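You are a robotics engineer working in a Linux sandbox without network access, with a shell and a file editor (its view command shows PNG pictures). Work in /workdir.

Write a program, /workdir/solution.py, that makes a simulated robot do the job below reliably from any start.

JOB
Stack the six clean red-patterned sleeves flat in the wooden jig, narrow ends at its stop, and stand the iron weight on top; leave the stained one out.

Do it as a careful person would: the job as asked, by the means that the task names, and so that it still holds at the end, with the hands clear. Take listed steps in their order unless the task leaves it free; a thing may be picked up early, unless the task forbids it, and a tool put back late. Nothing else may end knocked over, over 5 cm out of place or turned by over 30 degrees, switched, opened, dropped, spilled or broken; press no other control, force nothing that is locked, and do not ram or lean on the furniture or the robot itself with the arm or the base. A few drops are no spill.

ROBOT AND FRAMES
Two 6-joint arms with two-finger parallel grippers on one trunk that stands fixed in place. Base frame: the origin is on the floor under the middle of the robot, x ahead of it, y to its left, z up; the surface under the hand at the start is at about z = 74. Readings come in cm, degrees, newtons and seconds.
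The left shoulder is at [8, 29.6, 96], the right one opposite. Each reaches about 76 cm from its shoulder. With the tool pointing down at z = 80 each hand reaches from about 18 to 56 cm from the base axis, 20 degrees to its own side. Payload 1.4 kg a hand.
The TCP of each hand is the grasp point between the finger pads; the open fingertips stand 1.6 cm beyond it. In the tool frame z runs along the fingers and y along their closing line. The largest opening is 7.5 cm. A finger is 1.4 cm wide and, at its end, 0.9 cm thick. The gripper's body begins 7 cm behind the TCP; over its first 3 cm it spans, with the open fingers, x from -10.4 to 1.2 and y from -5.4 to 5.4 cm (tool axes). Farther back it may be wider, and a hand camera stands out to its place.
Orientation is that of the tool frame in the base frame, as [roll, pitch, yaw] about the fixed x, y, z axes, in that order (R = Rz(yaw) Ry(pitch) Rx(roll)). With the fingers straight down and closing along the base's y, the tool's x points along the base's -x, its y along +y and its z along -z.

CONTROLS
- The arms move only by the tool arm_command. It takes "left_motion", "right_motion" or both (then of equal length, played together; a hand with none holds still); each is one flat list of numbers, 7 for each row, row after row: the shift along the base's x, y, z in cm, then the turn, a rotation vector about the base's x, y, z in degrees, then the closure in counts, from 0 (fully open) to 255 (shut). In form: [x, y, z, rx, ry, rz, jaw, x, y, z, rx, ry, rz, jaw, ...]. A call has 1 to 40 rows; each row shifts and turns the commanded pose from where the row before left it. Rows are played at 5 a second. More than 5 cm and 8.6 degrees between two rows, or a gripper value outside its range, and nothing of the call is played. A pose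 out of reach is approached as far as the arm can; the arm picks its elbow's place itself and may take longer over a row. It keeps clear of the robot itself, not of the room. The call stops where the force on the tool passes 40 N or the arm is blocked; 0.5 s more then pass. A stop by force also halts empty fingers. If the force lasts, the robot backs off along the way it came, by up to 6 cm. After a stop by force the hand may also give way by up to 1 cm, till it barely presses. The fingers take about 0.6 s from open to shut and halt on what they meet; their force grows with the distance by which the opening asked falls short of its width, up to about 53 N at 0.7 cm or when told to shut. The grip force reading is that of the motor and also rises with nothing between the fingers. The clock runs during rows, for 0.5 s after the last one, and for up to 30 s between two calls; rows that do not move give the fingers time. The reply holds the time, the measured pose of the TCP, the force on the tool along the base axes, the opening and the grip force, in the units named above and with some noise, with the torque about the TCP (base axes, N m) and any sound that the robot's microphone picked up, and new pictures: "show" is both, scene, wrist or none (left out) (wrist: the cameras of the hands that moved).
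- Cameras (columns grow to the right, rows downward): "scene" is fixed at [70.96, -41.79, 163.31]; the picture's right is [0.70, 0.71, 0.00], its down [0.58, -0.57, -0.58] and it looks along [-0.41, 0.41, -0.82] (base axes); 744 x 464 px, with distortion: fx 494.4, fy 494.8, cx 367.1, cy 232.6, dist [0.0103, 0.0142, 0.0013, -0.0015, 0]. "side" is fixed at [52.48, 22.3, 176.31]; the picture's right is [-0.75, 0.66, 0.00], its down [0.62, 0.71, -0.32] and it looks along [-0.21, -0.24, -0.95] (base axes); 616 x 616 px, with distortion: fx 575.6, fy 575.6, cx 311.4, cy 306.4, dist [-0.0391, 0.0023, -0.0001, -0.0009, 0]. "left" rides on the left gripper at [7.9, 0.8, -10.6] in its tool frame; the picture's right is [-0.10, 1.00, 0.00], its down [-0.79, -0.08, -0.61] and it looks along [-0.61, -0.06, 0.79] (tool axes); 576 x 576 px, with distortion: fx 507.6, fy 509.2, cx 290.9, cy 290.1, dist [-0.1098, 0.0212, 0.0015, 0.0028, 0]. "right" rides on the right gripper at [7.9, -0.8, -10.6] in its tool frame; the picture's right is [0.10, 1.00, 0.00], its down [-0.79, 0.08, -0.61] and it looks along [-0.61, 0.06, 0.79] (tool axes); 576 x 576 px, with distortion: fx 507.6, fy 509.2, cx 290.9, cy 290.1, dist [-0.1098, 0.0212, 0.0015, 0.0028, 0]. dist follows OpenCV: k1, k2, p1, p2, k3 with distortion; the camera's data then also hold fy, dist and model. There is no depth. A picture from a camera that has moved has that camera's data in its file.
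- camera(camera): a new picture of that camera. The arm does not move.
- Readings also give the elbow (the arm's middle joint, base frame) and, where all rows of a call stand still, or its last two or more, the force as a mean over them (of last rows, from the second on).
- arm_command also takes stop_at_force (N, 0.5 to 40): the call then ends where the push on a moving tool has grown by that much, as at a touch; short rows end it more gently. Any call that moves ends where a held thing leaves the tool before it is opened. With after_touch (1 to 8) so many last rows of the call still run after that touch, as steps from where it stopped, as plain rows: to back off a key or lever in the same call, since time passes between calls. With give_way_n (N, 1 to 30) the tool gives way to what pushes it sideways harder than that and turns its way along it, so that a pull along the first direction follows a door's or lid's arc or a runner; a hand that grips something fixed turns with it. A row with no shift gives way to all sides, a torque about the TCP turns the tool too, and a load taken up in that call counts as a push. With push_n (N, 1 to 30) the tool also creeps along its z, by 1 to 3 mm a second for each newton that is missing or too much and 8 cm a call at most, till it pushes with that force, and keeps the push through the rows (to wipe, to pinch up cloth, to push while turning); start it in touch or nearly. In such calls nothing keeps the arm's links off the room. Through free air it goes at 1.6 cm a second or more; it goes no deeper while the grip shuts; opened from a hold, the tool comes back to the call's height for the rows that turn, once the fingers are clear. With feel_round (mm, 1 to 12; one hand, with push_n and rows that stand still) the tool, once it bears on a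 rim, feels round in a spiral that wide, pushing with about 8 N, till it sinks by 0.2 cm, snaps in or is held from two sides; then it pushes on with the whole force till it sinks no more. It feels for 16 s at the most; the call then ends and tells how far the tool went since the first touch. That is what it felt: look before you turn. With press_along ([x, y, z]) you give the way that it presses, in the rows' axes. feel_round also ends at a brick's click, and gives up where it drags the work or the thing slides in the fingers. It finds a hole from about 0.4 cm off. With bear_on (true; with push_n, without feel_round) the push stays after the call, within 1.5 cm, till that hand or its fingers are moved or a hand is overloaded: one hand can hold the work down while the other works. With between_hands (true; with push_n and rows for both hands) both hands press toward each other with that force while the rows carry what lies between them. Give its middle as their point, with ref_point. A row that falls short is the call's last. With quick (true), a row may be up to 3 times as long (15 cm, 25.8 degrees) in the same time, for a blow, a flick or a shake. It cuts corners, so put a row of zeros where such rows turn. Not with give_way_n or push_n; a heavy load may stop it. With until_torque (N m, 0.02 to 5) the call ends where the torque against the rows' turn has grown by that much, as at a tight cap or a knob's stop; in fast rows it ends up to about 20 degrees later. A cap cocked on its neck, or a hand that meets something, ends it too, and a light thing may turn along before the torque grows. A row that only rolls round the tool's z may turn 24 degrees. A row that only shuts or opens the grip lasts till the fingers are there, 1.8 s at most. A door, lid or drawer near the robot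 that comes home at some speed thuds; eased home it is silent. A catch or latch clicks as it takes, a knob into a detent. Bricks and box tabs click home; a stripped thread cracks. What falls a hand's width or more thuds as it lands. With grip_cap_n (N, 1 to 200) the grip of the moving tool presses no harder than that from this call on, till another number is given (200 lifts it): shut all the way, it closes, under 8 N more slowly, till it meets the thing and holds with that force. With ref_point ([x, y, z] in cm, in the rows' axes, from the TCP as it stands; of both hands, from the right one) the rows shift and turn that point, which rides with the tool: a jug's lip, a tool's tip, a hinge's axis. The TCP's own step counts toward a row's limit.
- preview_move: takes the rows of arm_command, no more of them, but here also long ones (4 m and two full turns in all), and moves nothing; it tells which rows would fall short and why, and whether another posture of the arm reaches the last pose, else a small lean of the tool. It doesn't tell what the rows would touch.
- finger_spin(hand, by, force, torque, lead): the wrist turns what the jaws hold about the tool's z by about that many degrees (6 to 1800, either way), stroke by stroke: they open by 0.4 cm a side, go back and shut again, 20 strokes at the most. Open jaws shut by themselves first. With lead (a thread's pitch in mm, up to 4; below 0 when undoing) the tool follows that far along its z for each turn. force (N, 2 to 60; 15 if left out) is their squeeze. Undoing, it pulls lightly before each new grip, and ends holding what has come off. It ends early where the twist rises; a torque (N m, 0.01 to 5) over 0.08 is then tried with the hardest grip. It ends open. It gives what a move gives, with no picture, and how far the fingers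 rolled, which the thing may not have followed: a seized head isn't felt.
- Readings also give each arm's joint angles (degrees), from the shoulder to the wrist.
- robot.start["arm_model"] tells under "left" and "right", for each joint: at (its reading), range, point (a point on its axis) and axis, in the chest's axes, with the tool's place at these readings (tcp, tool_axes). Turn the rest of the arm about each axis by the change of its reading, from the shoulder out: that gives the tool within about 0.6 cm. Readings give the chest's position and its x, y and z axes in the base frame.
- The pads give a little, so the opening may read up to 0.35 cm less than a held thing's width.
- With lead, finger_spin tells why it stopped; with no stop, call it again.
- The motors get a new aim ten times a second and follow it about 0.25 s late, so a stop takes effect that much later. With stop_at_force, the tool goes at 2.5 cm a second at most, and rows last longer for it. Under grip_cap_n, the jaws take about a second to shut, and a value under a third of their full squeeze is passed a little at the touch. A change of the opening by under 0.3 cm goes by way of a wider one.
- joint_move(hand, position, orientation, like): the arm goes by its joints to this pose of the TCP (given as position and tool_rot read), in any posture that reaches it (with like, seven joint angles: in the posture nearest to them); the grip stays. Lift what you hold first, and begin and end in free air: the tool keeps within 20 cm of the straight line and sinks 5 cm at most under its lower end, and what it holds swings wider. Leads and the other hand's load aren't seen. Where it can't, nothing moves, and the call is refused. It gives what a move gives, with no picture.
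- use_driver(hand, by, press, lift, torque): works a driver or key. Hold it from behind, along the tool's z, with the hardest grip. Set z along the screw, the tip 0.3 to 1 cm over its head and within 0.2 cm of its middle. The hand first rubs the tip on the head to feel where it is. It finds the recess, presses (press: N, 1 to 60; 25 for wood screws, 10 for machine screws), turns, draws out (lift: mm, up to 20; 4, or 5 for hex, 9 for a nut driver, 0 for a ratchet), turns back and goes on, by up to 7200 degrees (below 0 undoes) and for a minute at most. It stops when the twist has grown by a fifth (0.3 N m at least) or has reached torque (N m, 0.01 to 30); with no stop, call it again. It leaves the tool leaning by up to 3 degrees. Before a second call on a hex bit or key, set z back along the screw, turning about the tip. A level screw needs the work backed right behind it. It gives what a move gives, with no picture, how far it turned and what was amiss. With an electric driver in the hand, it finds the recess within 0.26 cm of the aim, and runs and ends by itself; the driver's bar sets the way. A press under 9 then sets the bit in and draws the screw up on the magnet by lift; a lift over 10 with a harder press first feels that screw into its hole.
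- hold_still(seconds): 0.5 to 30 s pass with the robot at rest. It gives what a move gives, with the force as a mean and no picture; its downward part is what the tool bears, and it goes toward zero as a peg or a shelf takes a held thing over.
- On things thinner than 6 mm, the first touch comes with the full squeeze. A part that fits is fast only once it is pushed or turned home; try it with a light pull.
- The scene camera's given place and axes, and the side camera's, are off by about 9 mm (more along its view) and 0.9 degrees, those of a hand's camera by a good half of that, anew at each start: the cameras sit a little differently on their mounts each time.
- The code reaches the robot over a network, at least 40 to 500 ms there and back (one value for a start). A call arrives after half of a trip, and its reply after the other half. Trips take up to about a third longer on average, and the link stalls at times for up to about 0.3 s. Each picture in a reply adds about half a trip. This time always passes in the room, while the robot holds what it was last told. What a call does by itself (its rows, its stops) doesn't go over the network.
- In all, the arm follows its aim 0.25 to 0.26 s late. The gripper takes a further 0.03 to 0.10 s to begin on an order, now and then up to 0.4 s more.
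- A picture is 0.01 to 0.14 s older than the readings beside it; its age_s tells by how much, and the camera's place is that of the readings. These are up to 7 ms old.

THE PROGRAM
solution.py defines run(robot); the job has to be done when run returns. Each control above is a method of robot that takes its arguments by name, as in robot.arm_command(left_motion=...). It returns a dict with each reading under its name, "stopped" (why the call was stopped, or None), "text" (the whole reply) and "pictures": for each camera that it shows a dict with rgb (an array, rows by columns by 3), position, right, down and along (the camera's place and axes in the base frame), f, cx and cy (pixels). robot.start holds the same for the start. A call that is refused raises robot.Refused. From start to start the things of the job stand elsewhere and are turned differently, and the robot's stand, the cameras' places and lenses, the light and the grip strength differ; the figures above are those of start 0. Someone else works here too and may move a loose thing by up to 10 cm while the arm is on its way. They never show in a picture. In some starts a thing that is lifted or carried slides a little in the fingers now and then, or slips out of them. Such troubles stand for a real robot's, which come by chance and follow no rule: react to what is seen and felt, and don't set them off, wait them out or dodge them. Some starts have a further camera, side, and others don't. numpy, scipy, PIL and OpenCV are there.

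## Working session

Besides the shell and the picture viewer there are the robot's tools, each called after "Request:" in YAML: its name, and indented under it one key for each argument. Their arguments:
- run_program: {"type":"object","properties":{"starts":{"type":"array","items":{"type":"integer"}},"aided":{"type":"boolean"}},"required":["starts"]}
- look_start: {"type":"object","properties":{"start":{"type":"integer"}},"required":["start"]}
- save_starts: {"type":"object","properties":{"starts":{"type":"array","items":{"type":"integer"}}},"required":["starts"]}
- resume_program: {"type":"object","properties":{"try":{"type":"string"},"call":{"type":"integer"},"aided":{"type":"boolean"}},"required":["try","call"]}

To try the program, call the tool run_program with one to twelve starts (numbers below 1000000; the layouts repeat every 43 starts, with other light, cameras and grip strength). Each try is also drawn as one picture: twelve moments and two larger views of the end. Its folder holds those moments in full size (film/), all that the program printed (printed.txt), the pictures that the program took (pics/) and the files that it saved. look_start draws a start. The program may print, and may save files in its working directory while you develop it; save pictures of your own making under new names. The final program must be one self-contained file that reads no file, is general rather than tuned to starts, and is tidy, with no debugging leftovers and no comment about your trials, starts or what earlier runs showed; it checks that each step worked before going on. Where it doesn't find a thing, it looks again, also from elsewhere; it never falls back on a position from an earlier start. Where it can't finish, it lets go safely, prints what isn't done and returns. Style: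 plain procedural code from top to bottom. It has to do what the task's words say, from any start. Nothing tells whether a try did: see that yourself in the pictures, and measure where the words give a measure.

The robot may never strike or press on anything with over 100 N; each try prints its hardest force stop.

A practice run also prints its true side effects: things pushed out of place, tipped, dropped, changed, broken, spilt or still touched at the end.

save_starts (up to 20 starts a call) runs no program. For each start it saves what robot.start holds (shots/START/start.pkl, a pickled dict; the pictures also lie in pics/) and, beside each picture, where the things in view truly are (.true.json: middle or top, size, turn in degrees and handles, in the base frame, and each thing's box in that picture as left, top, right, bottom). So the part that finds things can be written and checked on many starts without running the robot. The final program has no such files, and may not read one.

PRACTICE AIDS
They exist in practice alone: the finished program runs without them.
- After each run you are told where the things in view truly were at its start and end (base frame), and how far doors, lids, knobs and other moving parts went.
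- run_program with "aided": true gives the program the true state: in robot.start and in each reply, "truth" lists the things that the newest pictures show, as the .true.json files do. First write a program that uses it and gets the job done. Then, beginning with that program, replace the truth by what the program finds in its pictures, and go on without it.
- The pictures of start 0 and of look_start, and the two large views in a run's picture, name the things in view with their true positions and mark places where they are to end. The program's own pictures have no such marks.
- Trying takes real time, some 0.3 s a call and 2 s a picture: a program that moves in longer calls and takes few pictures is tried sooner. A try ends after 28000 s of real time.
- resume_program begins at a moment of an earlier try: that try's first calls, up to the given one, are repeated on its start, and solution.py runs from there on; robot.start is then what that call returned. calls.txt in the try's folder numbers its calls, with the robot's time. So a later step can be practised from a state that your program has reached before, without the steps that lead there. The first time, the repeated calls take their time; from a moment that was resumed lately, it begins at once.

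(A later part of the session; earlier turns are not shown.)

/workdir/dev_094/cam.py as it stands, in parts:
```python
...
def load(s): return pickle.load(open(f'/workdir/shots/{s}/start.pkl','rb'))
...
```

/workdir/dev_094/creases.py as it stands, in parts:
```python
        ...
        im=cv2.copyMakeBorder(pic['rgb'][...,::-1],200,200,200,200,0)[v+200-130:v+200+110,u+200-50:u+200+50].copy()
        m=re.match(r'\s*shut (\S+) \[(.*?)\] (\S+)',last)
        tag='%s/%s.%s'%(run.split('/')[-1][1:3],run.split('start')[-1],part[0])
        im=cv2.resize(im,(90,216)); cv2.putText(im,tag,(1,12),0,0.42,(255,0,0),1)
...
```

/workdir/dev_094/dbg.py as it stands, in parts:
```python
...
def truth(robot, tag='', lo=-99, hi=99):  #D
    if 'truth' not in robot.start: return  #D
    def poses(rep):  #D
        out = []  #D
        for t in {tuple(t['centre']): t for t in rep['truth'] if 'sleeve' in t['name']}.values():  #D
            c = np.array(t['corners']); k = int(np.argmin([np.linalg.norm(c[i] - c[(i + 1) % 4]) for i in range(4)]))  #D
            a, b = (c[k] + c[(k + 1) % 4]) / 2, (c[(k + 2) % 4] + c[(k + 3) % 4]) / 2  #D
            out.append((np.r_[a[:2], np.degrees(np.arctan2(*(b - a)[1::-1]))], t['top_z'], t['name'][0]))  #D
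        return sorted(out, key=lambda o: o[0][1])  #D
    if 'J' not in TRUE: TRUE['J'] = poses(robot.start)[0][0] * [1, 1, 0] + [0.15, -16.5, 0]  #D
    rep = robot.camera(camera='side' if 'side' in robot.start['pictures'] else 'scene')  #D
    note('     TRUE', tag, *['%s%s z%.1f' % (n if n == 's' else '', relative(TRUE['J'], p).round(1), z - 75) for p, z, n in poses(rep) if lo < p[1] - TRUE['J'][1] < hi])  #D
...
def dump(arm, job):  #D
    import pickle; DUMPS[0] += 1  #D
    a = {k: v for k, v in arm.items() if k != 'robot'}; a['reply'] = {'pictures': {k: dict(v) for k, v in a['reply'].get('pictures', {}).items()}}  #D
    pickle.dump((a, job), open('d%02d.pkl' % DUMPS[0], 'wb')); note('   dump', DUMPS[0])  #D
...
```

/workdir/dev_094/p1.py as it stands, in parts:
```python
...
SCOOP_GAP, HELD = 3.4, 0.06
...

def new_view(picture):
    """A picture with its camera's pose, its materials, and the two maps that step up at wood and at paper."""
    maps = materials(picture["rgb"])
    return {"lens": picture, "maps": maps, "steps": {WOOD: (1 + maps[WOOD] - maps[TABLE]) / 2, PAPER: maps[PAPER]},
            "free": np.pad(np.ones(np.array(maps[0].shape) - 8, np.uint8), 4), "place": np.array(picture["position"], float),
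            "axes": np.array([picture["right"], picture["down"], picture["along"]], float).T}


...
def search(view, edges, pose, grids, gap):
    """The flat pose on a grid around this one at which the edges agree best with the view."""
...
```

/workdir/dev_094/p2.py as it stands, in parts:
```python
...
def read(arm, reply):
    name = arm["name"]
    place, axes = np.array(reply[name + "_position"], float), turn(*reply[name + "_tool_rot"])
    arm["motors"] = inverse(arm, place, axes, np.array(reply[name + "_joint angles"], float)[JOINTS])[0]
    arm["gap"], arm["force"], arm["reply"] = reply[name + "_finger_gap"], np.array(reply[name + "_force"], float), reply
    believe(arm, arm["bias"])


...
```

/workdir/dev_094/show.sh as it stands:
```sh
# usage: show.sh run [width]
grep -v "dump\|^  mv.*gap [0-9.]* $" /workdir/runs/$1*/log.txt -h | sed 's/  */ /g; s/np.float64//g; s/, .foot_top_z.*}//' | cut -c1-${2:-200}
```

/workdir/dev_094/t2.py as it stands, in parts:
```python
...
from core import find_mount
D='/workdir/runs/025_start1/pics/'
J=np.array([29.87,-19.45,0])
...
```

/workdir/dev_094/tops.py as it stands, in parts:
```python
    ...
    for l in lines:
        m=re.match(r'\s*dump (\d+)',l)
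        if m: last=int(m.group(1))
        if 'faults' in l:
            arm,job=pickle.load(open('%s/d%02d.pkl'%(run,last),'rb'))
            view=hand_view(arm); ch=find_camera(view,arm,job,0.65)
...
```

View /workdir/dev/a.png

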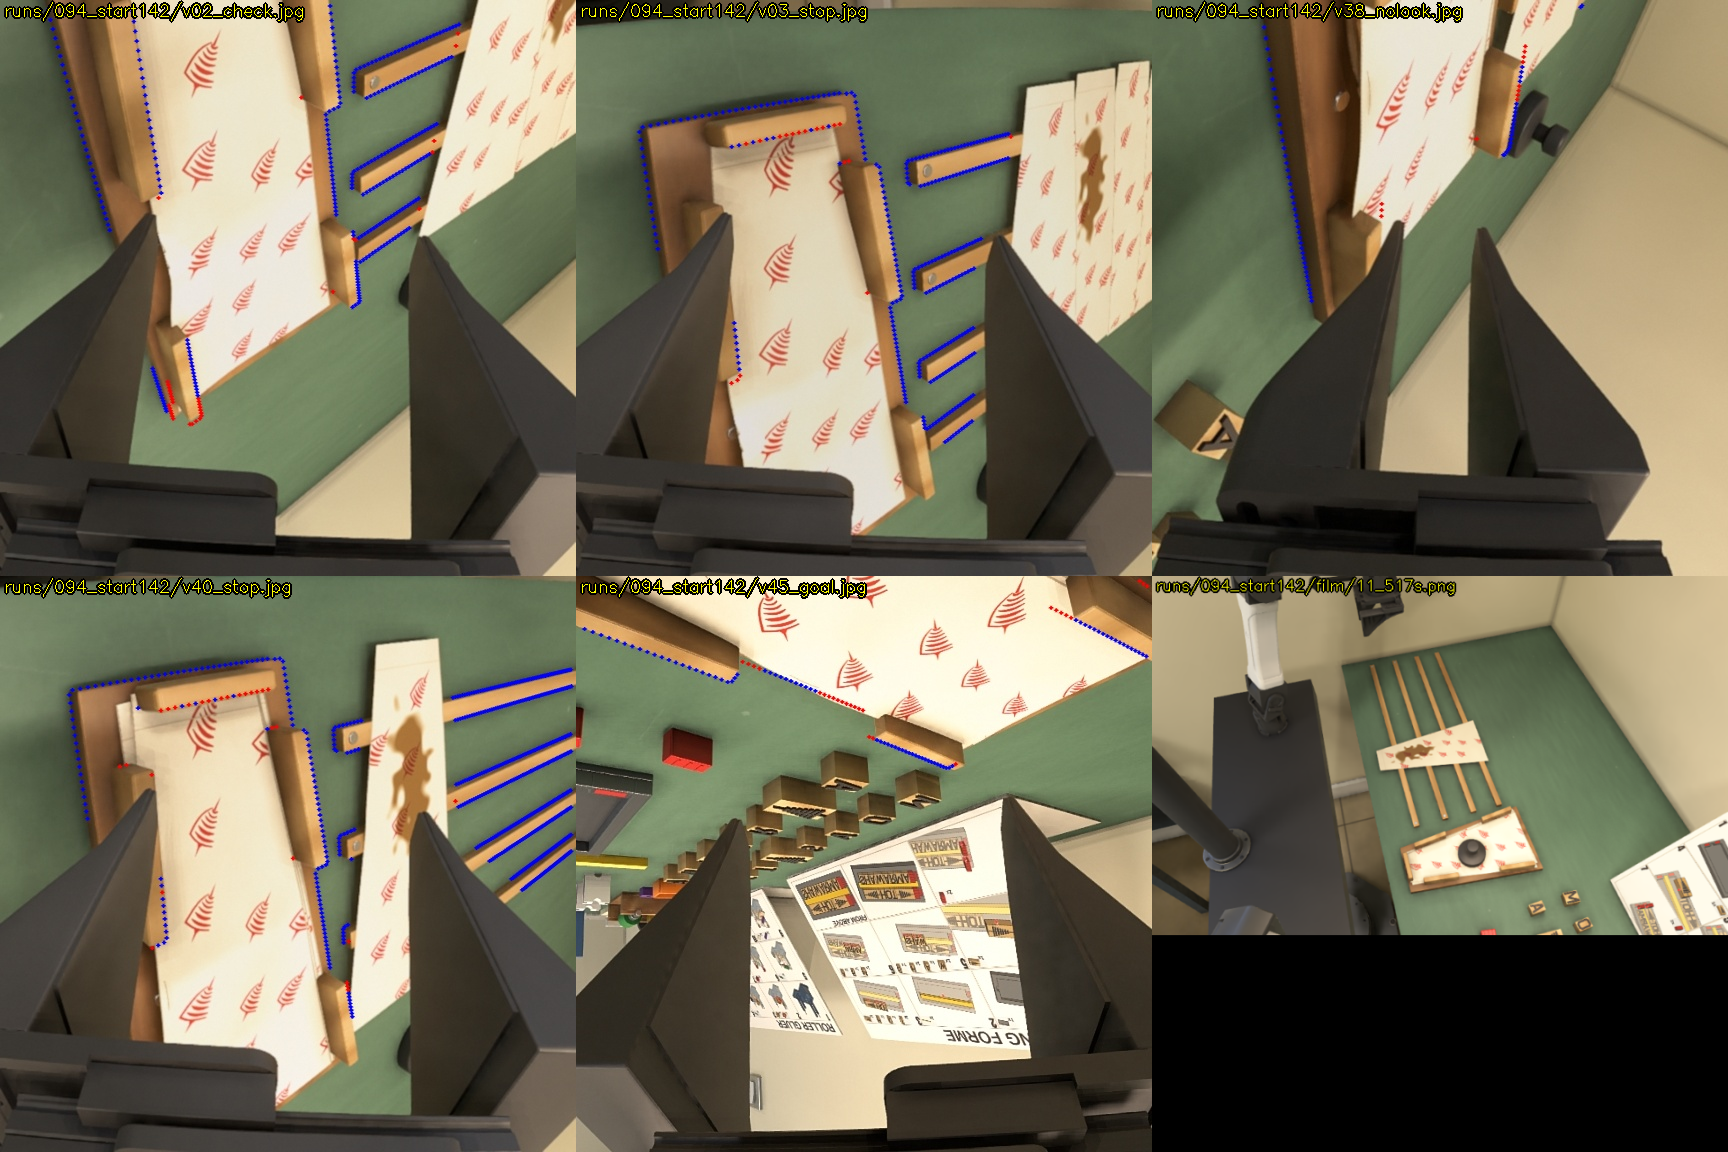

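```bash
cd /workdir; cat > dev/laystats.py <<'EOF'
import pickle,cv2,numpy as np,glob,re,sys,os
os.chdir('/tmp')
src=''.join(open('/workdir/dev/'+f).read() for f in ('p1.py','dbg.py','p2.py','p3.py','p4.py')); S={}; exec(src,S)
num=lambda s:[float(x) for x in re.findall(r'-?\d+\.?\d*(?:e-?\d+)?',s)]
rows=[]
for pat in sys.argv[1:]:
  for run in sorted(glob.glob('/workdir/runs/'+pat)):
    L=open(run+'/log.txt').read()
    for part in L.split('SLEEVE ')[1:]:
        if ' shut ' not in part or 'faults' not in part: continue
        head=part.split('faults')[0]; k=head.rindex('   shut ')
        last=head[k:]
        sl=num(re.findall(r'sleeve \d \[(.*?)\]',head[:k])[-1])
        ds=re.findall(r'dump (\d+)',last)
        if not ds: continue
        a,j=pickle.load(open(run+'/d%02d.pkl'%int(ds[0]),'rb'))
        pic=a['reply']['pictures']['right']
        view=dict(S['new_view'](pic),place=a['place']+a['axes']@a['mount'][0],axes=a['axes']@a['mount'][1])
        cam=re.search(r'cam \[.*?\] \[(.*?)\] (\d+) (\S+)',last); ch=np.array(num(cam[1])); share=float(cam[3])
        if share>0.7: view=S['shifted'](view,a['place'],ch)
        xs=np.arange(10.5,18.6,0.5); ys=np.arange(-8,3,0.05)
        P=S['outof'](j['jig'],np.dstack(np.broadcast_arrays(xs[:,None],ys,75.0+0.08*j['stacked'])))
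        rgb=cv2.GaussianBlur(pic['rgb'].astype(np.float32),(0,0),1); uv=S['project'](view,P)
        b=S['sample'](rgb[...,2],uv); ref=np.percentile(b,85)
        dark=b<0.72*ref
        # last dark sample before a long bright run
        e=[]
        for r,d in enumerate(dark):
            br=np.convolve(~d,np.ones(14),'valid')>=14
            e.append(ys[np.argmax(br)] if br.any() else np.nan)
        e=np.array(e)+0.12*xs+3.15
        m=re.match(r'\s*shut (\S+) \[(.*?)\] (\S+)',last)
        errs=[num(x) for x in re.findall(r'mv r t \S+ err (\[.*?\] \[.*?\])',last.split('dump')[0])]
        f=num(part.split('faults')[1].split('\n')[0])
        tag='%s/%s.%s'%(run.split('/')[-1][1:3],run.split('start')[-1],part[0])
        rows.append(dict(tag=tag,e=e,bulge=float(np.nanmax(e[4:-2]-np.interp(xs[4:-2],[10.75,18.25],[e[:2].mean(),e[-2:].mean()]))),ch=ch,share=share,grip=float(m[1]),tip=num(m[2]),gap=float(m[3]),sl=sl,err=errs[-2],cov=f[:4],ends=f[4:],stop='stopped' in last))
pickle.dump(rows,open('/workdir/dev/lay_rows.pkl','wb'))
np.set_printoptions(precision=2,suppress=True,linewidth=200)
print(len(rows))
for r in sorted(rows,key=lambda r:-r['bulge'])[:16]+[r for r in rows if max(r['cov'])>0.3]:
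    print(r['tag'],'b %.2f'%r['bulge'],'e',r['e'][[0,8,-1]],'ch',r['ch'],r['share'],'grip',r['grip'],np.array(r['tip']),r['gap'],'yaw',r['sl'][2],'err',np.array(r['err'][:3]),'cov',np.array(r['cov']),'STOP'*r['stop'])
ok=[r for r in rows if r['share']>0.85]
print('ch mean',np.mean([r['ch'] for r in ok],0),'sd',np.std([r['ch'] for r in ok],0))
f=[r for r in ok if r['tag'].endswith('.0')]; print('first',np.mean([r['ch'] for r in f],0),'sd',np.std([r['ch'] for r in f],0))
print('tip',np.mean([r['tip'] for r in rows],0),np.std([r['tip'] for r in rows],0),'err',np.mean([r['err'] for r in rows],0),np.std([r['err'] for r in rows],0))
EOF
python3 dev/laystats.py '087_*' '088_*' '094_*'
```

```text
212
87/113.0 b 2.96 e [-0.64  2.34 -0.43] ch [ 0.31  0.17 -0.37  0.76  0.14  0.09] 1.0 grip 15.49 [15.23 -2.44  1.04] 0.15 yaw -1.09 err [-0.03 -0.1  -0.06] cov [0.   0.01 0.   0.01] 
87/114.0 b 2.91 e [-0.29  2.54 -0.23] ch [-0.08  0.12 -0.18  0.26 -0.03  0.03] 0.97 grip 15.65 [15.17 -2.35  1.73] 0.15 yaw -1.12 err [-0.04  0.01  0.05] cov [0.02 0.   0.   0.01] 
88/139.0 b 2.79 e [-0.44  2.34 -0.18] ch [-0.05  0.06 -0.14  0.03 -0.21  0.09] 0.95 grip 15.48 [15.31 -2.17  1.67] 0.13 yaw -1.02 err [-0.08  0.04 -0.05] cov [0.   0.01 0.   0.01] 
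88/155.0 b 2.65 e [-0.49  2.19 -0.18] ch [ 0.24  0.07 -0.08  0.27  0.02  0.27] 0.95 grip 15.39 [15.03 -2.54  1.54] 0.15 yaw -1.07 err [-0.01  0.1   0.11] cov [0.   0.   0.   0.01] 
94/142.3 b 2.19 e [0.66 1.04 0.82] ch [ 0.4  -0.1   0.1   0.32  1.3   1.07] 0.89 grip 15.5 [15.27 -2.13  2.24] 0.18 yaw 1.93 err [0.28 0.01 0.83] cov [0.   0.09 0.04 0.07] 
94/143.0 b 1.94 e [ 2.76  2.24 -0.23] ch [-0.18  0.11 -0.19  0.34 -0.13  0.14] 0.93 grip 15.45 [15.38 -2.36  2.03] 0.13 yaw -1.08 err [-0.05 -0.    0.08] cov [0.   0.01 0.   0.01] 
87/111.0 b 1.91 e [ 3.21  2.49 -0.08] ch [ 0.13  0.25 -0.42  1.1  -0.23 -0.02] 0.96 grip 15.42 [15.3  -2.54  1.28] 0.14 yaw -1.0 err [-0.05  0.06 -0.05] cov [0.   0.   0.   0.01] 
88/154.0 b 1.84 e [ 3.06  2.24 -0.18] ch [ 0.18  0.16 -0.2   0.49  0.21  0.41] 0.97 grip 15.38 [15.4  -2.42  1.39] 0.14 yaw -1.02 err [-0.06  0.07  0.12] cov [0.   0.01 0.   0.01] 
87/112.0 b 1.70 e [3.06 0.54 0.17] ch [-0.01  0.1  -0.12  0.25 -0.12  0.11] 0.99 grip 15.4 [15.22 -2.    1.84] 0.17 yaw -1.13 err [-0.06 -0.04 -0.03] cov [0.   0.01 0.   0.01] 
87/108.3 b 1.14 e [2.31 1.14 1.72] ch [-0.18 -0.11  0.16 -0.35  0.17 -0.01] 0.88 grip 15.56 [15.63 -2.4   0.97] 0.18 yaw -0.44 err [ 0.14  0.02 -0.08] cov [0.   1.   0.01 0.  ] 
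94/130.6 b 0.87 e [-0.14  0.74  0.12] ch [-0.16  0.09 -0.08  0.01 -0.33 -0.37] 0.87 grip 15.46 [15.11 -2.17  1.7 ] 0.16 yaw -0.51 err [ 0.09 -0.01  0.11] cov [0.04 0.06 0.06 0.04] 
88/155.3 b 0.76 e [0.11 0.84 0.37] ch [-0.05 -0.06  0.1  -0.21  0.33  0.09] 0.84 grip 15.54 [15.64 -1.99  2.18] 0.15 yaw -0.71 err [ 0.01 -0.   -0.08] cov [0.   0.   0.01 0.  ] 
88/150.0 b 0.76 e [-0.54 -0.51  0.12] ch [ 0.22  0.34 -0.5   1.37 -0.42 -0.12] 0.95 grip 15.58 [15.42 -2.23  1.51] 0.14 yaw -1.0 err [-0.08 -0.01 -0.1 ] cov [0.   0.02 0.   0.01] 
87/106.0 b 0.75 e [-0.39  0.34 -0.28] ch [ 0.34  0.27 -0.41  1.04 -0.24  0.14] 0.98 grip 15.51 [15.02 -2.5   0.85] 0.15 yaw -1.09 err [-0.25  0.13 -0.04] cov [0.   0.01 0.   0.01] 
87/111.6 b 0.74 e [-0.19  0.29 -0.28] ch [ 0.22 -0.08  0.02  0.32  0.61  0.65] 0.96 grip 15.83 [15.83 -2.24  1.52] 0.15 yaw 6.71 err [-0.   -0.07 -0.16] cov [0.   0.   0.01 0.  ] 
88/152.0 b 0.74 e [-0.44  0.29  0.02] ch [ 0.45  0.18 -0.4   0.97  0.14  0.29] 0.95 grip 15.43 [15.   -2.19  1.34] 0.15 yaw -1.08 err [-0.41  0.25 -0.08] cov [0.   0.01 0.   0.01] 
87/108.1 b -0.35 e [3.81 1.29 2.02] ch [-0.01 -0.08 -0.05  0.07  0.18  0.28] 0.96 grip 15.23 [14.77 -2.12  1.4 ] 0.2 yaw -0.07 err [-0.15  0.06 -0.14] cov [0.05 1.   0.01 0.  ] 
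87/108.3 b 1.14 e [2.31 1.14 1.72] ch [-0.18 -0.11  0.16 -0.35  0.17 -0.01] 0.88 grip 15.56 [15.63 -2.4   0.97] 0.18 yaw -0.44 err [ 0.14  0.02 -0.08] cov [0.   1.   0.01 0.  ] 
88/151.1 b -0.32 e [3.61 0.99 1.67] ch [-0.09 -0.02 -0.02 -0.15 -0.03  0.15] 0.97 grip 14.94 [14.83 -2.26  1.3 ] 0.13 yaw 0.89 err [ 0.27 -0.    0.28] cov [0.05 1.   0.01 0.  ] 
88/151.5 b -0.25 e [2.96 0.89 1.42] ch [-0.17 -0.1   0.2  -0.27  0.16  0.04] 0.84 grip 15.51 [15.43 -2.62  1.07] 0.15 yaw -0.55 err [-0.09 -0.06 -0.06] cov [0.05 1.   0.01 0.  ] 
88/151.6 b -0.21 e [2.36 0.69 1.22] ch [ 0.32  0.06 -0.37  2.04  2.39  2.35] 0.78 grip 15.46 [15.3  -2.36  1.12] 0.14 yaw -0.87 err [ 0.06 -0.07  0.09] cov [0.   1.   0.01 0.  ] 
94/133.5 b -0.09 e [1.71 0.94 1.47] ch [ 0.11  0.27 -0.66  2.24  1.46  1.37] 0.77 grip 15.43 [15.33 -2.35  1.4 ] 0.15 yaw -0.23 err [0.19 0.06 0.41] cov [0.05 0.94 0.02 0.  ] 
94/142.1 b -0.08 e [1.96 1.44 1.87] ch [-0.3  -0.18  0.18 -0.61 -0.44 -0.39] 0.98 grip 14.94 [14.77 -2.52  1.3 ] 0.14 yaw -0.22 err [-0.01 -0.05  0.21] cov [0.   0.98 0.05 0.09] 
94/145.5 b 0.02 e [2.41 1.34 0.92] ch [-0.1   0.34 -0.67  2.23  1.43  1.75] 0.76 grip 15.6 [15.76 -2.1   0.97] 0.15 yaw -0.36 err [ 0.21 -0.05 -0.  ] cov [0.4  0.   0.02 0.01] 
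ch mean [ 0.04  0.02 -0.05  0.16  0.09  0.12] sd [0.19 0.14 0.21 0.51 0.35 0.3 ]
first [ 0.22  0.24 -0.38  0.89 -0.16  0.01] sd [0.2  0.11 0.17 0.42 0.31 0.25]
tip [15.34 -2.28  1.51] [0.28 0.18 0.33] err [ 0.02  0.    0.04  0.04 -0.21 -0.05] [0.15 0.09 0.13 0.22 0.38 0.16]
```

```bash
cd /workdir; python3 dev/creases.py '087_*' '088_*' >/dev/null; python3 - <<'EOF'
import cv2,numpy as np
a,b=cv2.imread('/workdir/dev/cr0.png'),cv2.imread('/workdir/dev/cr1.png')
print(a.shape,b.shape)
cv2.imwrite('/workdir/dev/a.png',cv2.resize(np.vstack([a,b]),None,fx=0.9,fy=0.8))
EOF
```

```text
(1080, 1890, 3) (432, 1890, 3)
```

View /workdir/dev/a.png

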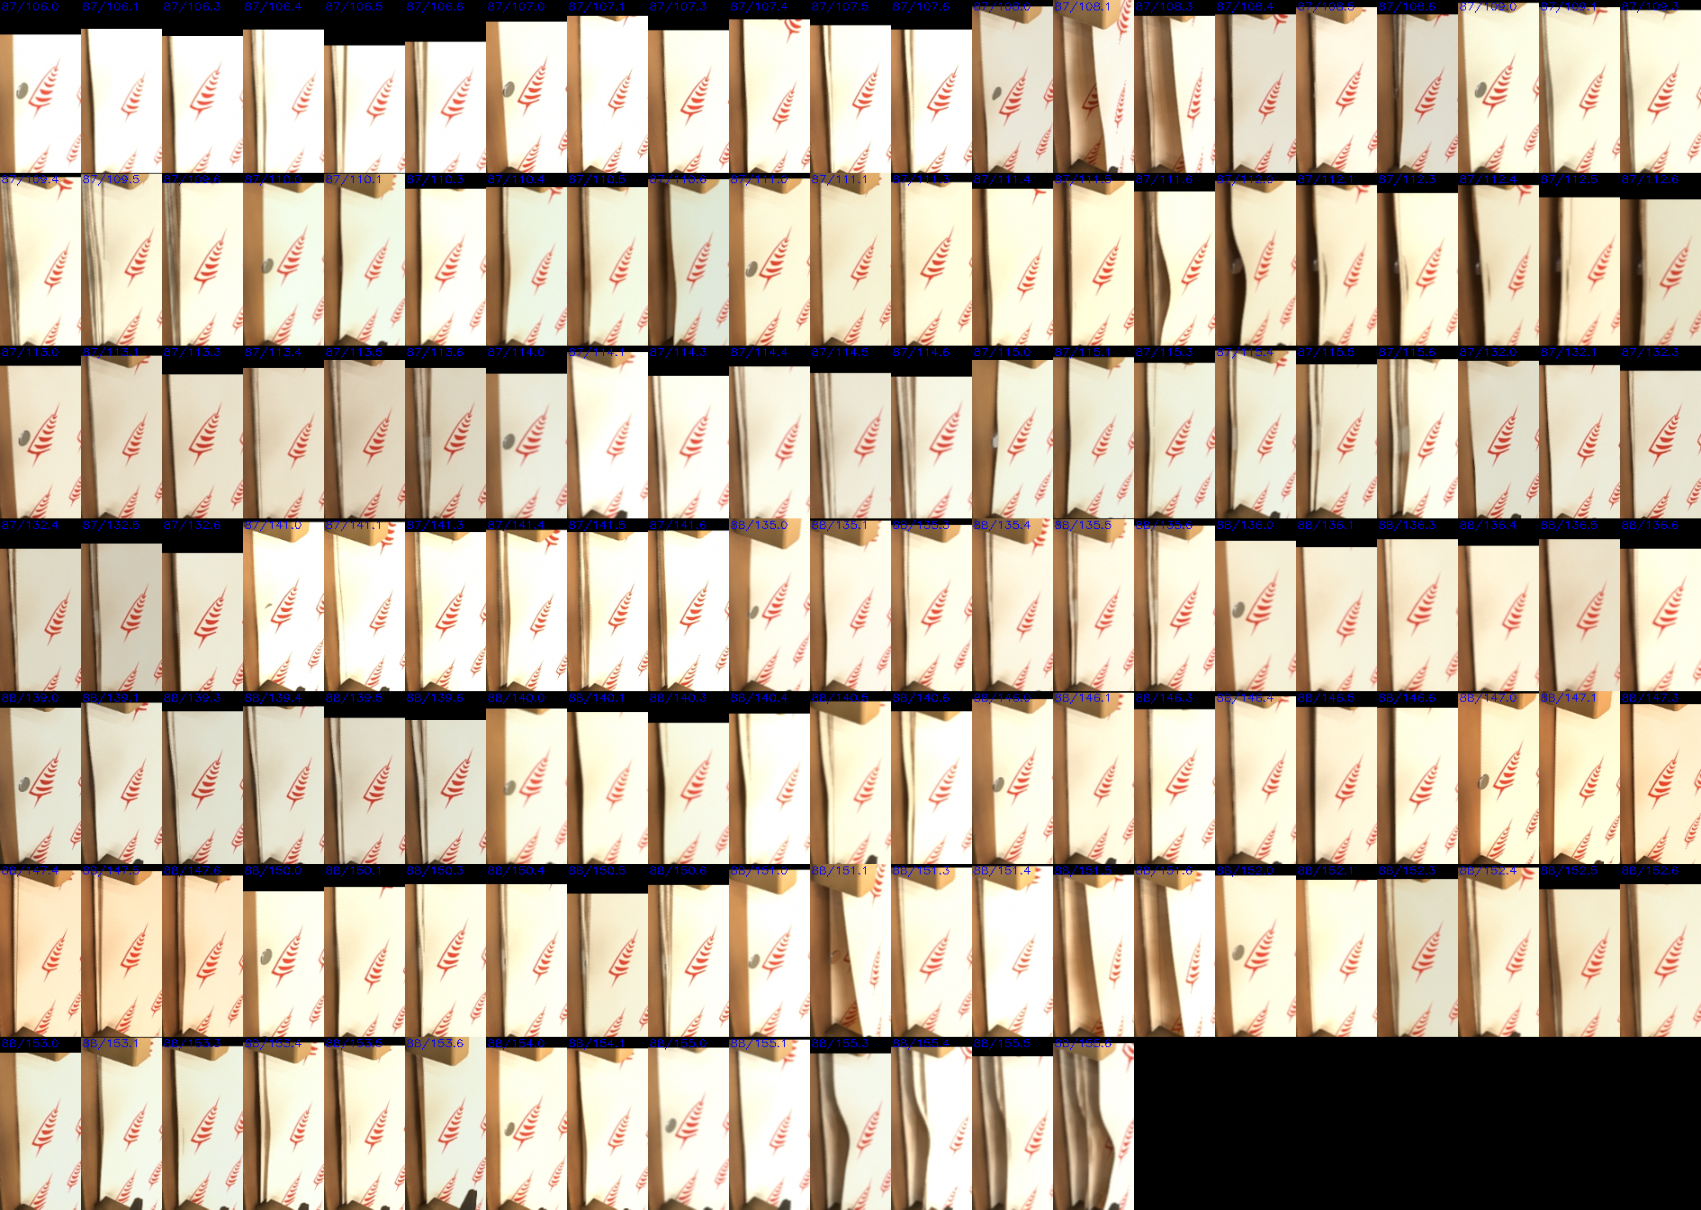

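```bash
cd /workdir; python3 - <<'EOF'
import re
s=open('dev/laystats.py').read()
s=s.replace("rows.append(dict(tag=tag,","tz=num(re.findall(r'touch \\[(.*?)\\]',head[:k])[-1]); slid=num(re.findall(r'slid \\[(.*?)\\]',head[:k])[-1])\n        rows.append(dict(tag=tag,touch=tz,slid=slid,mount=a['mount'][0],")
s=s[:s.index("for r in sorted(rows")]
open('dev/laystats.py','w').write(s)
EOF
python3 dev/laystats.py '087_*' '088_*' '094_*'; python3 - <<'EOF'
import pickle,numpy as np
np.set_printoptions(precision=2,suppress=True,linewidth=200)
R=pickle.load(open('/workdir/dev/lay_rows.pkl','rb'))
K={'87/111.6','87/112.0','88/155.3','88/155.6','94/130.6','94/142.0','94/142.3'}
def feat(r): return [r['touch'][2],r['tip'][2]-r['touch'][2],r['tip'][1],r['slid'][1],r['slid'][2],r['ch'][1],r['ch'][2],r['err'][1],r['err'][2],r['gap'],r['sl'][2],r['ch'][5]]
print('touch, shutz-touch, shut y, slid y, slid z, chy, chz, erry, errz, gap, yaw, chyaw')
A=np.array([feat(r) for r in R]); print('mean',A.mean(0)); print('sd  ',A.std(0))
for name,sel in (('kink',[r for r in R if r['tag'] in K]),('near',[r for r in R if max(r['cov'])>0.3])):
    for r in sel: print(name,r['tag'],np.array(feat(r)))
    print(name,'z-mean',(np.mean([feat(r) for r in sel],0)-A.mean(0))/A.std(0))
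runs=sorted({r['tag'].split('.')[0] for r in R})
for u in runs:
    rr=[r for r in R if r['tag'].split('.')[0]==u]
    print(u,np.array([r['touch'][2] for r in rr]),rr[0]['mount'],''.join('K' if r['tag'] in K else 'n' if max(r['cov'])>0.3 else '.' for r in rr))
EOF
```

```text
212
touch, shutz-touch, shut y, slid y, slid z, chy, chz, erry, errz, gap, yaw, chyaw
mean [-0.63  2.14 -2.28  1.47  0.2   0.03 -0.06  0.    0.04  0.15 -0.58  0.2 ]
sd   [0.23 0.21 0.18 0.19 0.08 0.14 0.23 0.09 0.13 0.02 1.16 0.46]
kink 87/111.6 [-0.57  2.09 -2.24  1.53  0.28 -0.08  0.02 -0.07 -0.16  0.15  6.71  0.65]
kink 87/112.0 [-0.45  2.29 -2.    1.39  0.12  0.1  -0.12 -0.04 -0.03  0.17 -1.13  0.11]
kink 88/155.3 [-0.43  2.61 -1.99  1.42  0.12 -0.06  0.1  -0.   -0.08  0.15 -0.71  0.09]
kink 88/155.6 [-0.36  2.23 -2.08  1.37  0.1  -0.06  0.11 -0.17  0.19  0.18 -0.32  0.06]
kink 94/130.6 [-0.48  2.18 -2.17  1.34  0.15  0.09 -0.08 -0.01  0.11  0.16 -0.51 -0.37]
kink 94/142.0 [-0.45  2.37 -2.05  1.57  0.22  0.32 -0.59 -0.   -0.33  0.18 -0.98  0.55]
kink 94/142.3 [-0.43  2.67 -2.13  1.51  0.26 -0.1   0.1   0.01  0.83  0.18  1.93  1.07]
kink z-mean [ 0.77  0.95  1.02 -0.11 -0.3   0.   -0.01 -0.51  0.31  0.89  1.11  0.23]
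near 87/108.1 [-0.68  2.08 -2.12  1.57  0.33 -0.08 -0.05  0.06 -0.14  0.2  -0.07  0.28]
near 87/108.3 [-0.77  1.74 -2.4   1.56  0.24 -0.11  0.16  0.02 -0.08  0.18 -0.44 -0.01]
near 88/151.1 [-0.79  2.09 -2.26  1.4   0.07 -0.02 -0.02 -0.    0.28  0.13  0.89  0.15]
near 88/151.5 [-0.71  1.78 -2.62  1.48  0.28 -0.1   0.2  -0.06 -0.06  0.15 -0.55  0.04]
near 88/151.6 [-0.69  1.81 -2.36  1.51  0.08  0.06 -0.37 -0.07  0.09  0.14 -0.87  2.35]
near 94/133.5 [-0.69  2.09 -2.35  1.5   0.2   0.27 -0.66  0.06  0.41  0.15 -0.23  1.37]
near 94/142.1 [-0.43  1.73 -2.52  1.36  0.17 -0.18  0.18 -0.05  0.21  0.14 -0.22 -0.39]
near 94/145.5 [-1.17  2.14 -2.1   1.53  0.17  0.34 -0.67 -0.05 -0.    0.15 -0.36  1.75]
near z-mean [-0.48 -0.99 -0.32  0.11 -0.13 -0.05 -0.39 -0.18  0.41  0.31  0.3   1.07]
87/106 [-1.1  -1.03 -0.88 -0.77 -1.02 -0.96] [  7.01  -0.77 -10.55] ......
87/107 [-0.95 -0.93 -0.71 -0.71 -0.84 -0.78] [  7.91  -0.52 -11.28] ......
87/108 [-0.9  -0.68 -0.77 -0.71 -0.67 -0.62] [  8.76  -0.72 -11.41] .nn...
87/109 [-0.88 -0.83 -0.57 -0.64 -0.6  -0.64] [ 7.97 -0.83 -9.97] ......
87/110 [-0.59 -0.55 -0.52 -0.59 -0.51 -0.55] [  8.24  -1.15 -10.99] ......
87/111 [-0.63 -0.59 -0.53 -0.56 -0.49 -0.57] [ 8.12 -1.12 -9.99] .....K
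87/112 [-0.45 -0.41 -0.45 -0.44 -0.45 -0.4 ] [  7.85  -1.04 -10.77] K.....
87/113 [-1.05 -1.   -0.87 -0.98 -0.92 -0.92] [  7.91  -0.7  -10.61] ......
87/114 [-0.32 -0.46 -0.42 -0.56 -0.39 -0.46] [  7.69  -0.36 -10.57] ......
87/115 [-0.42 -0.4  -0.39 -0.41 -0.31 -0.32] [  8.19  -1.43 -11.47] ......
87/132 [-0.48 -0.53 -0.52 -0.49 -0.43 -0.43] [  7.54  -0.68 -10.81] ......
87/141 [-0.3  -0.34 -0.42 -0.53 -0.34 -0.28] [  8.54  -0.61 -11.7 ] ......
88/135 [ 0.03 -0.02 -0.18 -0.12 -0.1  -0.14] [  8.71  -1.25 -11.36] ......
88/136 [-0.95 -0.91 -0.77 -0.83 -0.86 -0.81] [  7.53  -0.49 -10.5 ] ......
88/139 [-0.67 -0.7  -0.72 -0.63 -0.65 -0.66] [  7.92  -0.23 -11.21] ......
88/140 [-0.45 -0.57 -0.57 -0.54 -0.55 -0.58] [  7.72  -0.85 -11.08] ......
88/146 [-0.57 -0.75 -0.61 -0.59 -0.65 -0.65] [  8.29  -0.77 -11.26] ......
88/147 [-1.27 -1.23 -0.82 -0.76 -1.   -0.96] [  8.4   -1.37 -11.01] ......
88/150 [-0.77 -0.78 -0.65 -0.65 -0.71 -0.7 ] [  7.46  -1.11 -10.62] ......
88/151 [-0.94 -0.79 -0.7  -0.75 -0.71 -0.69] [  8.93  -0.51 -11.41] .n..nn
88/152 [-0.73 -0.66 -0.52 -0.42 -0.51 -0.51] [  7.91  -0.23 -10.62] ......
88/153 [-0.62 -0.56 -0.41 -0.5  -0.42 -0.45] [  8.32  -1.08 -11.69] ......
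88/154 [-0.67 -0.67] [  8.47  -0.71 -11.93] ..
88/155 [-0.42 -0.41 -0.43 -0.36 -0.41 -0.36] [  8.22  -0.56 -11.51] ..K..K
94/129 [-0.59 -0.67 -0.62 -0.65 -0.62 -0.66] [  7.85  -1.23 -10.99] ......
94/130 [-0.59 -0.52 -0.42 -0.47 -0.49 -0.48] [  8.15  -0.83 -11.27] .....K
94/131 [-0.59 -0.79 -0.72 -0.75 -0.81 -0.77] [  8.65  -0.34 -11.97] ......
94/133 [-0.72 -0.66 -0.65 -0.7  -0.69 -0.66] [  8.35  -1.1  -11.08] ....n.
94/134 [-0.37 -0.66 -0.57 -0.51 -0.54 -0.47] [  7.61  -0.71 -10.43] ......
94/137 [-0.57 -0.53 -0.59 -0.57 -0.65 -0.62] [  8.8   -1.65 -10.75] ......
94/138 [-0.64 -0.62 -0.52 -0.57 -0.53 -0.54] [  8.84  -0.95 -11.65] ......
94/142 [-0.45 -0.43 -0.43 -0.41 -0.38 -0.4 ] [  7.99  -0.64 -11.16] KnK...
94/143 [-0.33 -0.26 -0.42 -0.35 -0.31 -0.41] [  8.18  -0.12 -10.64] ......
94/144 [-1.22 -0.97 -0.87 -0.93 -0.91 -0.79] [  8.44  -0.1  -11.48] ......
94/145 [-1.1  -1.01 -1.   -0.91 -1.17 -0.99] [  7.7   -1.43 -10.87] ....n.
94/148 [-1.1  -1.17 -0.92 -0.74 -1.   -1.  ] [  8.21  -0.61 -11.38] ......
```

```bash
cd /workdir; grep -c "HELD low" runs/0[4-9]*/log.txt 2>/dev/null | grep -v ":0" | tr '\n' ' ' | sed 's#runs/##g; s#/log.txt##g'; echo; diff <(sed -n '/^def lay/,/^def paper/p' dev_075/p3.py) <(sed -n '/^def lay/,/^def paper/p' dev/p3.py); diff <(sed -n '/^def scoop(/,/^def bring/p' dev_065/p3.py) <(sed -n '/^def scoop(/,/^def bring/p' dev/p3.py); cat dev/p4_lay.py; grep -h "HELD low" runs/07[7-9]*/log.txt runs/08[0-5]*/log.txt | head -12
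```

```text
046_start0:6 046_start11:6 046_start13:6 051_start2:3 051_start4:6 053_start2:6 053_start4:6 060_start15:6 060_start16:6 060_start22:6 061_start15:6 062_start12:6 062_start13:6 062_start19:6 062_start3:6 
2,4c2,6
<     """Bring the held sleeve down between the fences, a little back where they are wider apart, and slide it up to the stop."""
<     way = [(4, -3, 8.5, 72), (2.5, -5, 5.5, 67), (1.0, -4.0, 3.4, 63), (-0.4, -3.4, 2.5, 61), (-0.4, -6.8, 2.5, 61), (-0.4, -7.5, 5, 61)]
<     way = [tip_at(job["jig"], (grip + x, y, z), (tilt, RAKE, EDGE_YAW + 1.7)) for x, y, z, tilt in way]
---
>     """Bring the held sleeve down between the fences, a little back where they are wider apart, and slide it up to the stop.
> 
>     It keeps to the near side: an edge on a near fence can be tucked in, but paper pushed into a far fence kinks."""
>     way = [(4, -3, 8.5, 72), (2.5, -5, 5.5, 67), (1.0, -4.0, 3.4, 63), (-0.4, -3.5, 2.5, 61), (-0.4, -6.8, 2.5, 61), (-0.4, -7.5, 5, 61)]
>     way = [tip_at(job["jig"], (grip + x, y, z), (tilt, RAKE, EDGE_YAW)) for x, y, z, tilt in way]
1c1
< def scoop(arm, job, k, clearance):
---
> def scoop(arm, job, k):
4c4
<     Returns how far from its narrow end the sleeve is held, or None."""
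---
>     Returns how far from its narrow end the sleeve is held, or None. After a miss it will skim lower, after a jam on the table higher."""
11c11
<         move(arm, [tip_at(site, (0, y, table + clearance + z), upright, SCOOP_GAP)], step=0.5, free=y < 1)
---
>         move(arm, [tip_at(site, (0, y, table + job["skim"] + z), upright, SCOOP_GAP)], step=0.5, free=y < 1)
12a13,17
>         if tip_of(arm, site, SCOOP_GAP)[1] < min(y - 1, -0.3):
>             move(arm, [tip_at(site, (0, -2, z), upright, SCOOP_GAP) for z in (0.5, 4.5)], step=1.2, rest=0)
>             job["skim"] += 0.08
>             note('   JAM')  #D
>             return None
19c24,27
<     return grip if arm["gap"] > HELD else None
---
>     if arm["gap"] > HELD:
>         return grip
>     job["skim"] = max(0, job["skim"] - 0.06)
>     return None


def shot(arm, tag):
    rep = arm['robot'].camera(camera='scene'); a = rep['pictures']['scene']['rgb'][..., ::-1]
    u, v = project(new_view(rep['pictures']['scene']), arm['place']).astype(int)
    a = cv2.resize(cv2.copyMakeBorder(a, 200, 200, 200, 200, 0)[v + 200 - 70:v + 200 + 90, u + 200 - 70:u + 200 + 90], (400, 400), interpolation=cv2.INTER_CUBIC)
    b = cv2.resize(arm['robot'].camera(camera='right')['pictures']['right']['rgb'][..., ::-1], (400, 400))
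    COUNT[0] += 1; cv2.imwrite('s%02d_%s.jpg' % (COUNT[0], tag), np.vstack([a, b]))
    ts = {tuple(t['centre']): t for t in rep['truth'] if 'sleeve' in t['name'] and t['name'][0] == 'r'}.values()
    t = max(ts, key=lambda t: t['top_z']); J = (19.8, -24.7, 0)
    note('   CORN', tag, 'C', into(J, t['centre']) - [0, 0, 75], 'top %.1f' % (t['top_z'] - 75), *(into(J, t['corners']) - [0, 0, 75]).round(1))


def run(robot):
    import pickle
    V = dict(dx=0, dy=0, dz=0, yaw=0, dump='/workdir/runs/075_start98/d36.pkl', k=6); V.update(eval(open('/workdir/dev/variant.txt').read())); note('VARIANT', open('/workdir/dev/variant.txt').read().strip())
    arm, job = pickle.load(open(V['dump'], 'rb'))
    arm["robot"] = robot
    read(arm, robot.start)
    arm["aim"] = forward(arm, arm["motors"])[:2]
    find_sleeve(arm, job, V['k'])
    grip = scoop(arm, job, V['k'])
    bring(arm, job, V['k'], grip)
    way = V.get('way', [(4, -3, 8.5, 72), (2.5, -5, 5.5, 67), (1.0, -4.0, 3.4, 63), (-0.4, -3.4, 2.5, 61), (-0.4, -6.8, 2.5, 61), (-0.4, -7.5, 5, 61)])
    way = [tip_at(job["jig"], (grip + x + V['dx'], y + V['dy'], z + V['dz']), (tilt, RAKE, EDGE_YAW + 1.7 + V['yaw'])) for x, y, z, tilt in way]
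    move(arm, way[:3], step=1.5)
    move(arm, way[3:4], step=0.8); shot(arm, 'way3')
    move(arm, [], 2, rest=3)
    move(arm, way[4:], step=1.2, rest=2); shot(arm, 'out')
    job['stacked'] += 1
    try:
        settle(arm, job)
    except Unfinished as e:
        note('UNFINISHED', e)
    move(arm, way[5:], 2, step=1.2, rest=2); shot(arm, 'settled')
```

```bash
cd /workdir; python3 - <<'EOF'
import glob,re
num=lambda s:[float(x) for x in re.findall(r'-?\d+\.?\d*(?:e-?\d+)?',s)]
n=0;seqs=[]
for run in sorted(glob.glob('runs/0[5-9]*')):
    try: L=open(run+'/log.txt').read()
    except: continue
    for part in L.split('SLEEVE ')[1:]:
        f=[num(x)[:4] for x in re.findall(r'faults (\[.*?\])',part)]
        if not f: continue
        n+=1
        if any(max(c)>0.3 for c in f): seqs.append((run[5:],part[0],''.join(str(c.index(max(c))) if max(c)>0.3 else '.' for c in f)))
print(n,len(seqs)); print(seqs)
EOF
```

```text
563 43
[('054_start15', '0', '0'), ('054_start15', '1', '0'), ('054_start15', '5', '1'), ('054_start5', '0', '1'), ('054_start5', '1', '11'), ('054_start5', '3', '1'), ('054_start5', '4', '1'), ('054_start5', '5', '1'), ('054_start8', '0', '1'), ('054_start8', '1', '1'), ('054_start8', '3', '1'), ('054_start8', '4', '1'), ('054_start8', '5', '1'), ('054_start8', '6', '11'), ('054_start9', '0', '1'), ('060_start15', '0', '0.'), ('060_start15', '3', '0'), ('060_start15', '4', '0'), ('060_start15', '5', '0'), ('060_start15', '6', '30'), ('060_start16', '0', '1'), ('060_start16', '1', '1'), ('060_start16', '5', '1'), ('060_start22', '0', '0'), ('060_start22', '1', '0'), ('060_start22', '3', '0'), ('060_start22', '4', '1.'), ('060_start22', '5', '0'), ('060_start22', '6', '0'), ('065_start46', '1', '1.'), ('065_start46', '3', '1.'), ('065_start46', '4', '1.'),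 ('065_start46', '5', '1.'), ('065_start46', '6', '0..'), ('075_start93', '5', '0.'), ('087_start108', '1', '1.'), ('087_start108', '3', '1.'), ('088_start151', '1', '1.'), ('088_start151', '5', '1.'), ('088_start151', '6', '1.'), ('094_start133', '5', '1.'), ('094_start142', '1', '1.'), ('094_start145', '5', '0.')]
```

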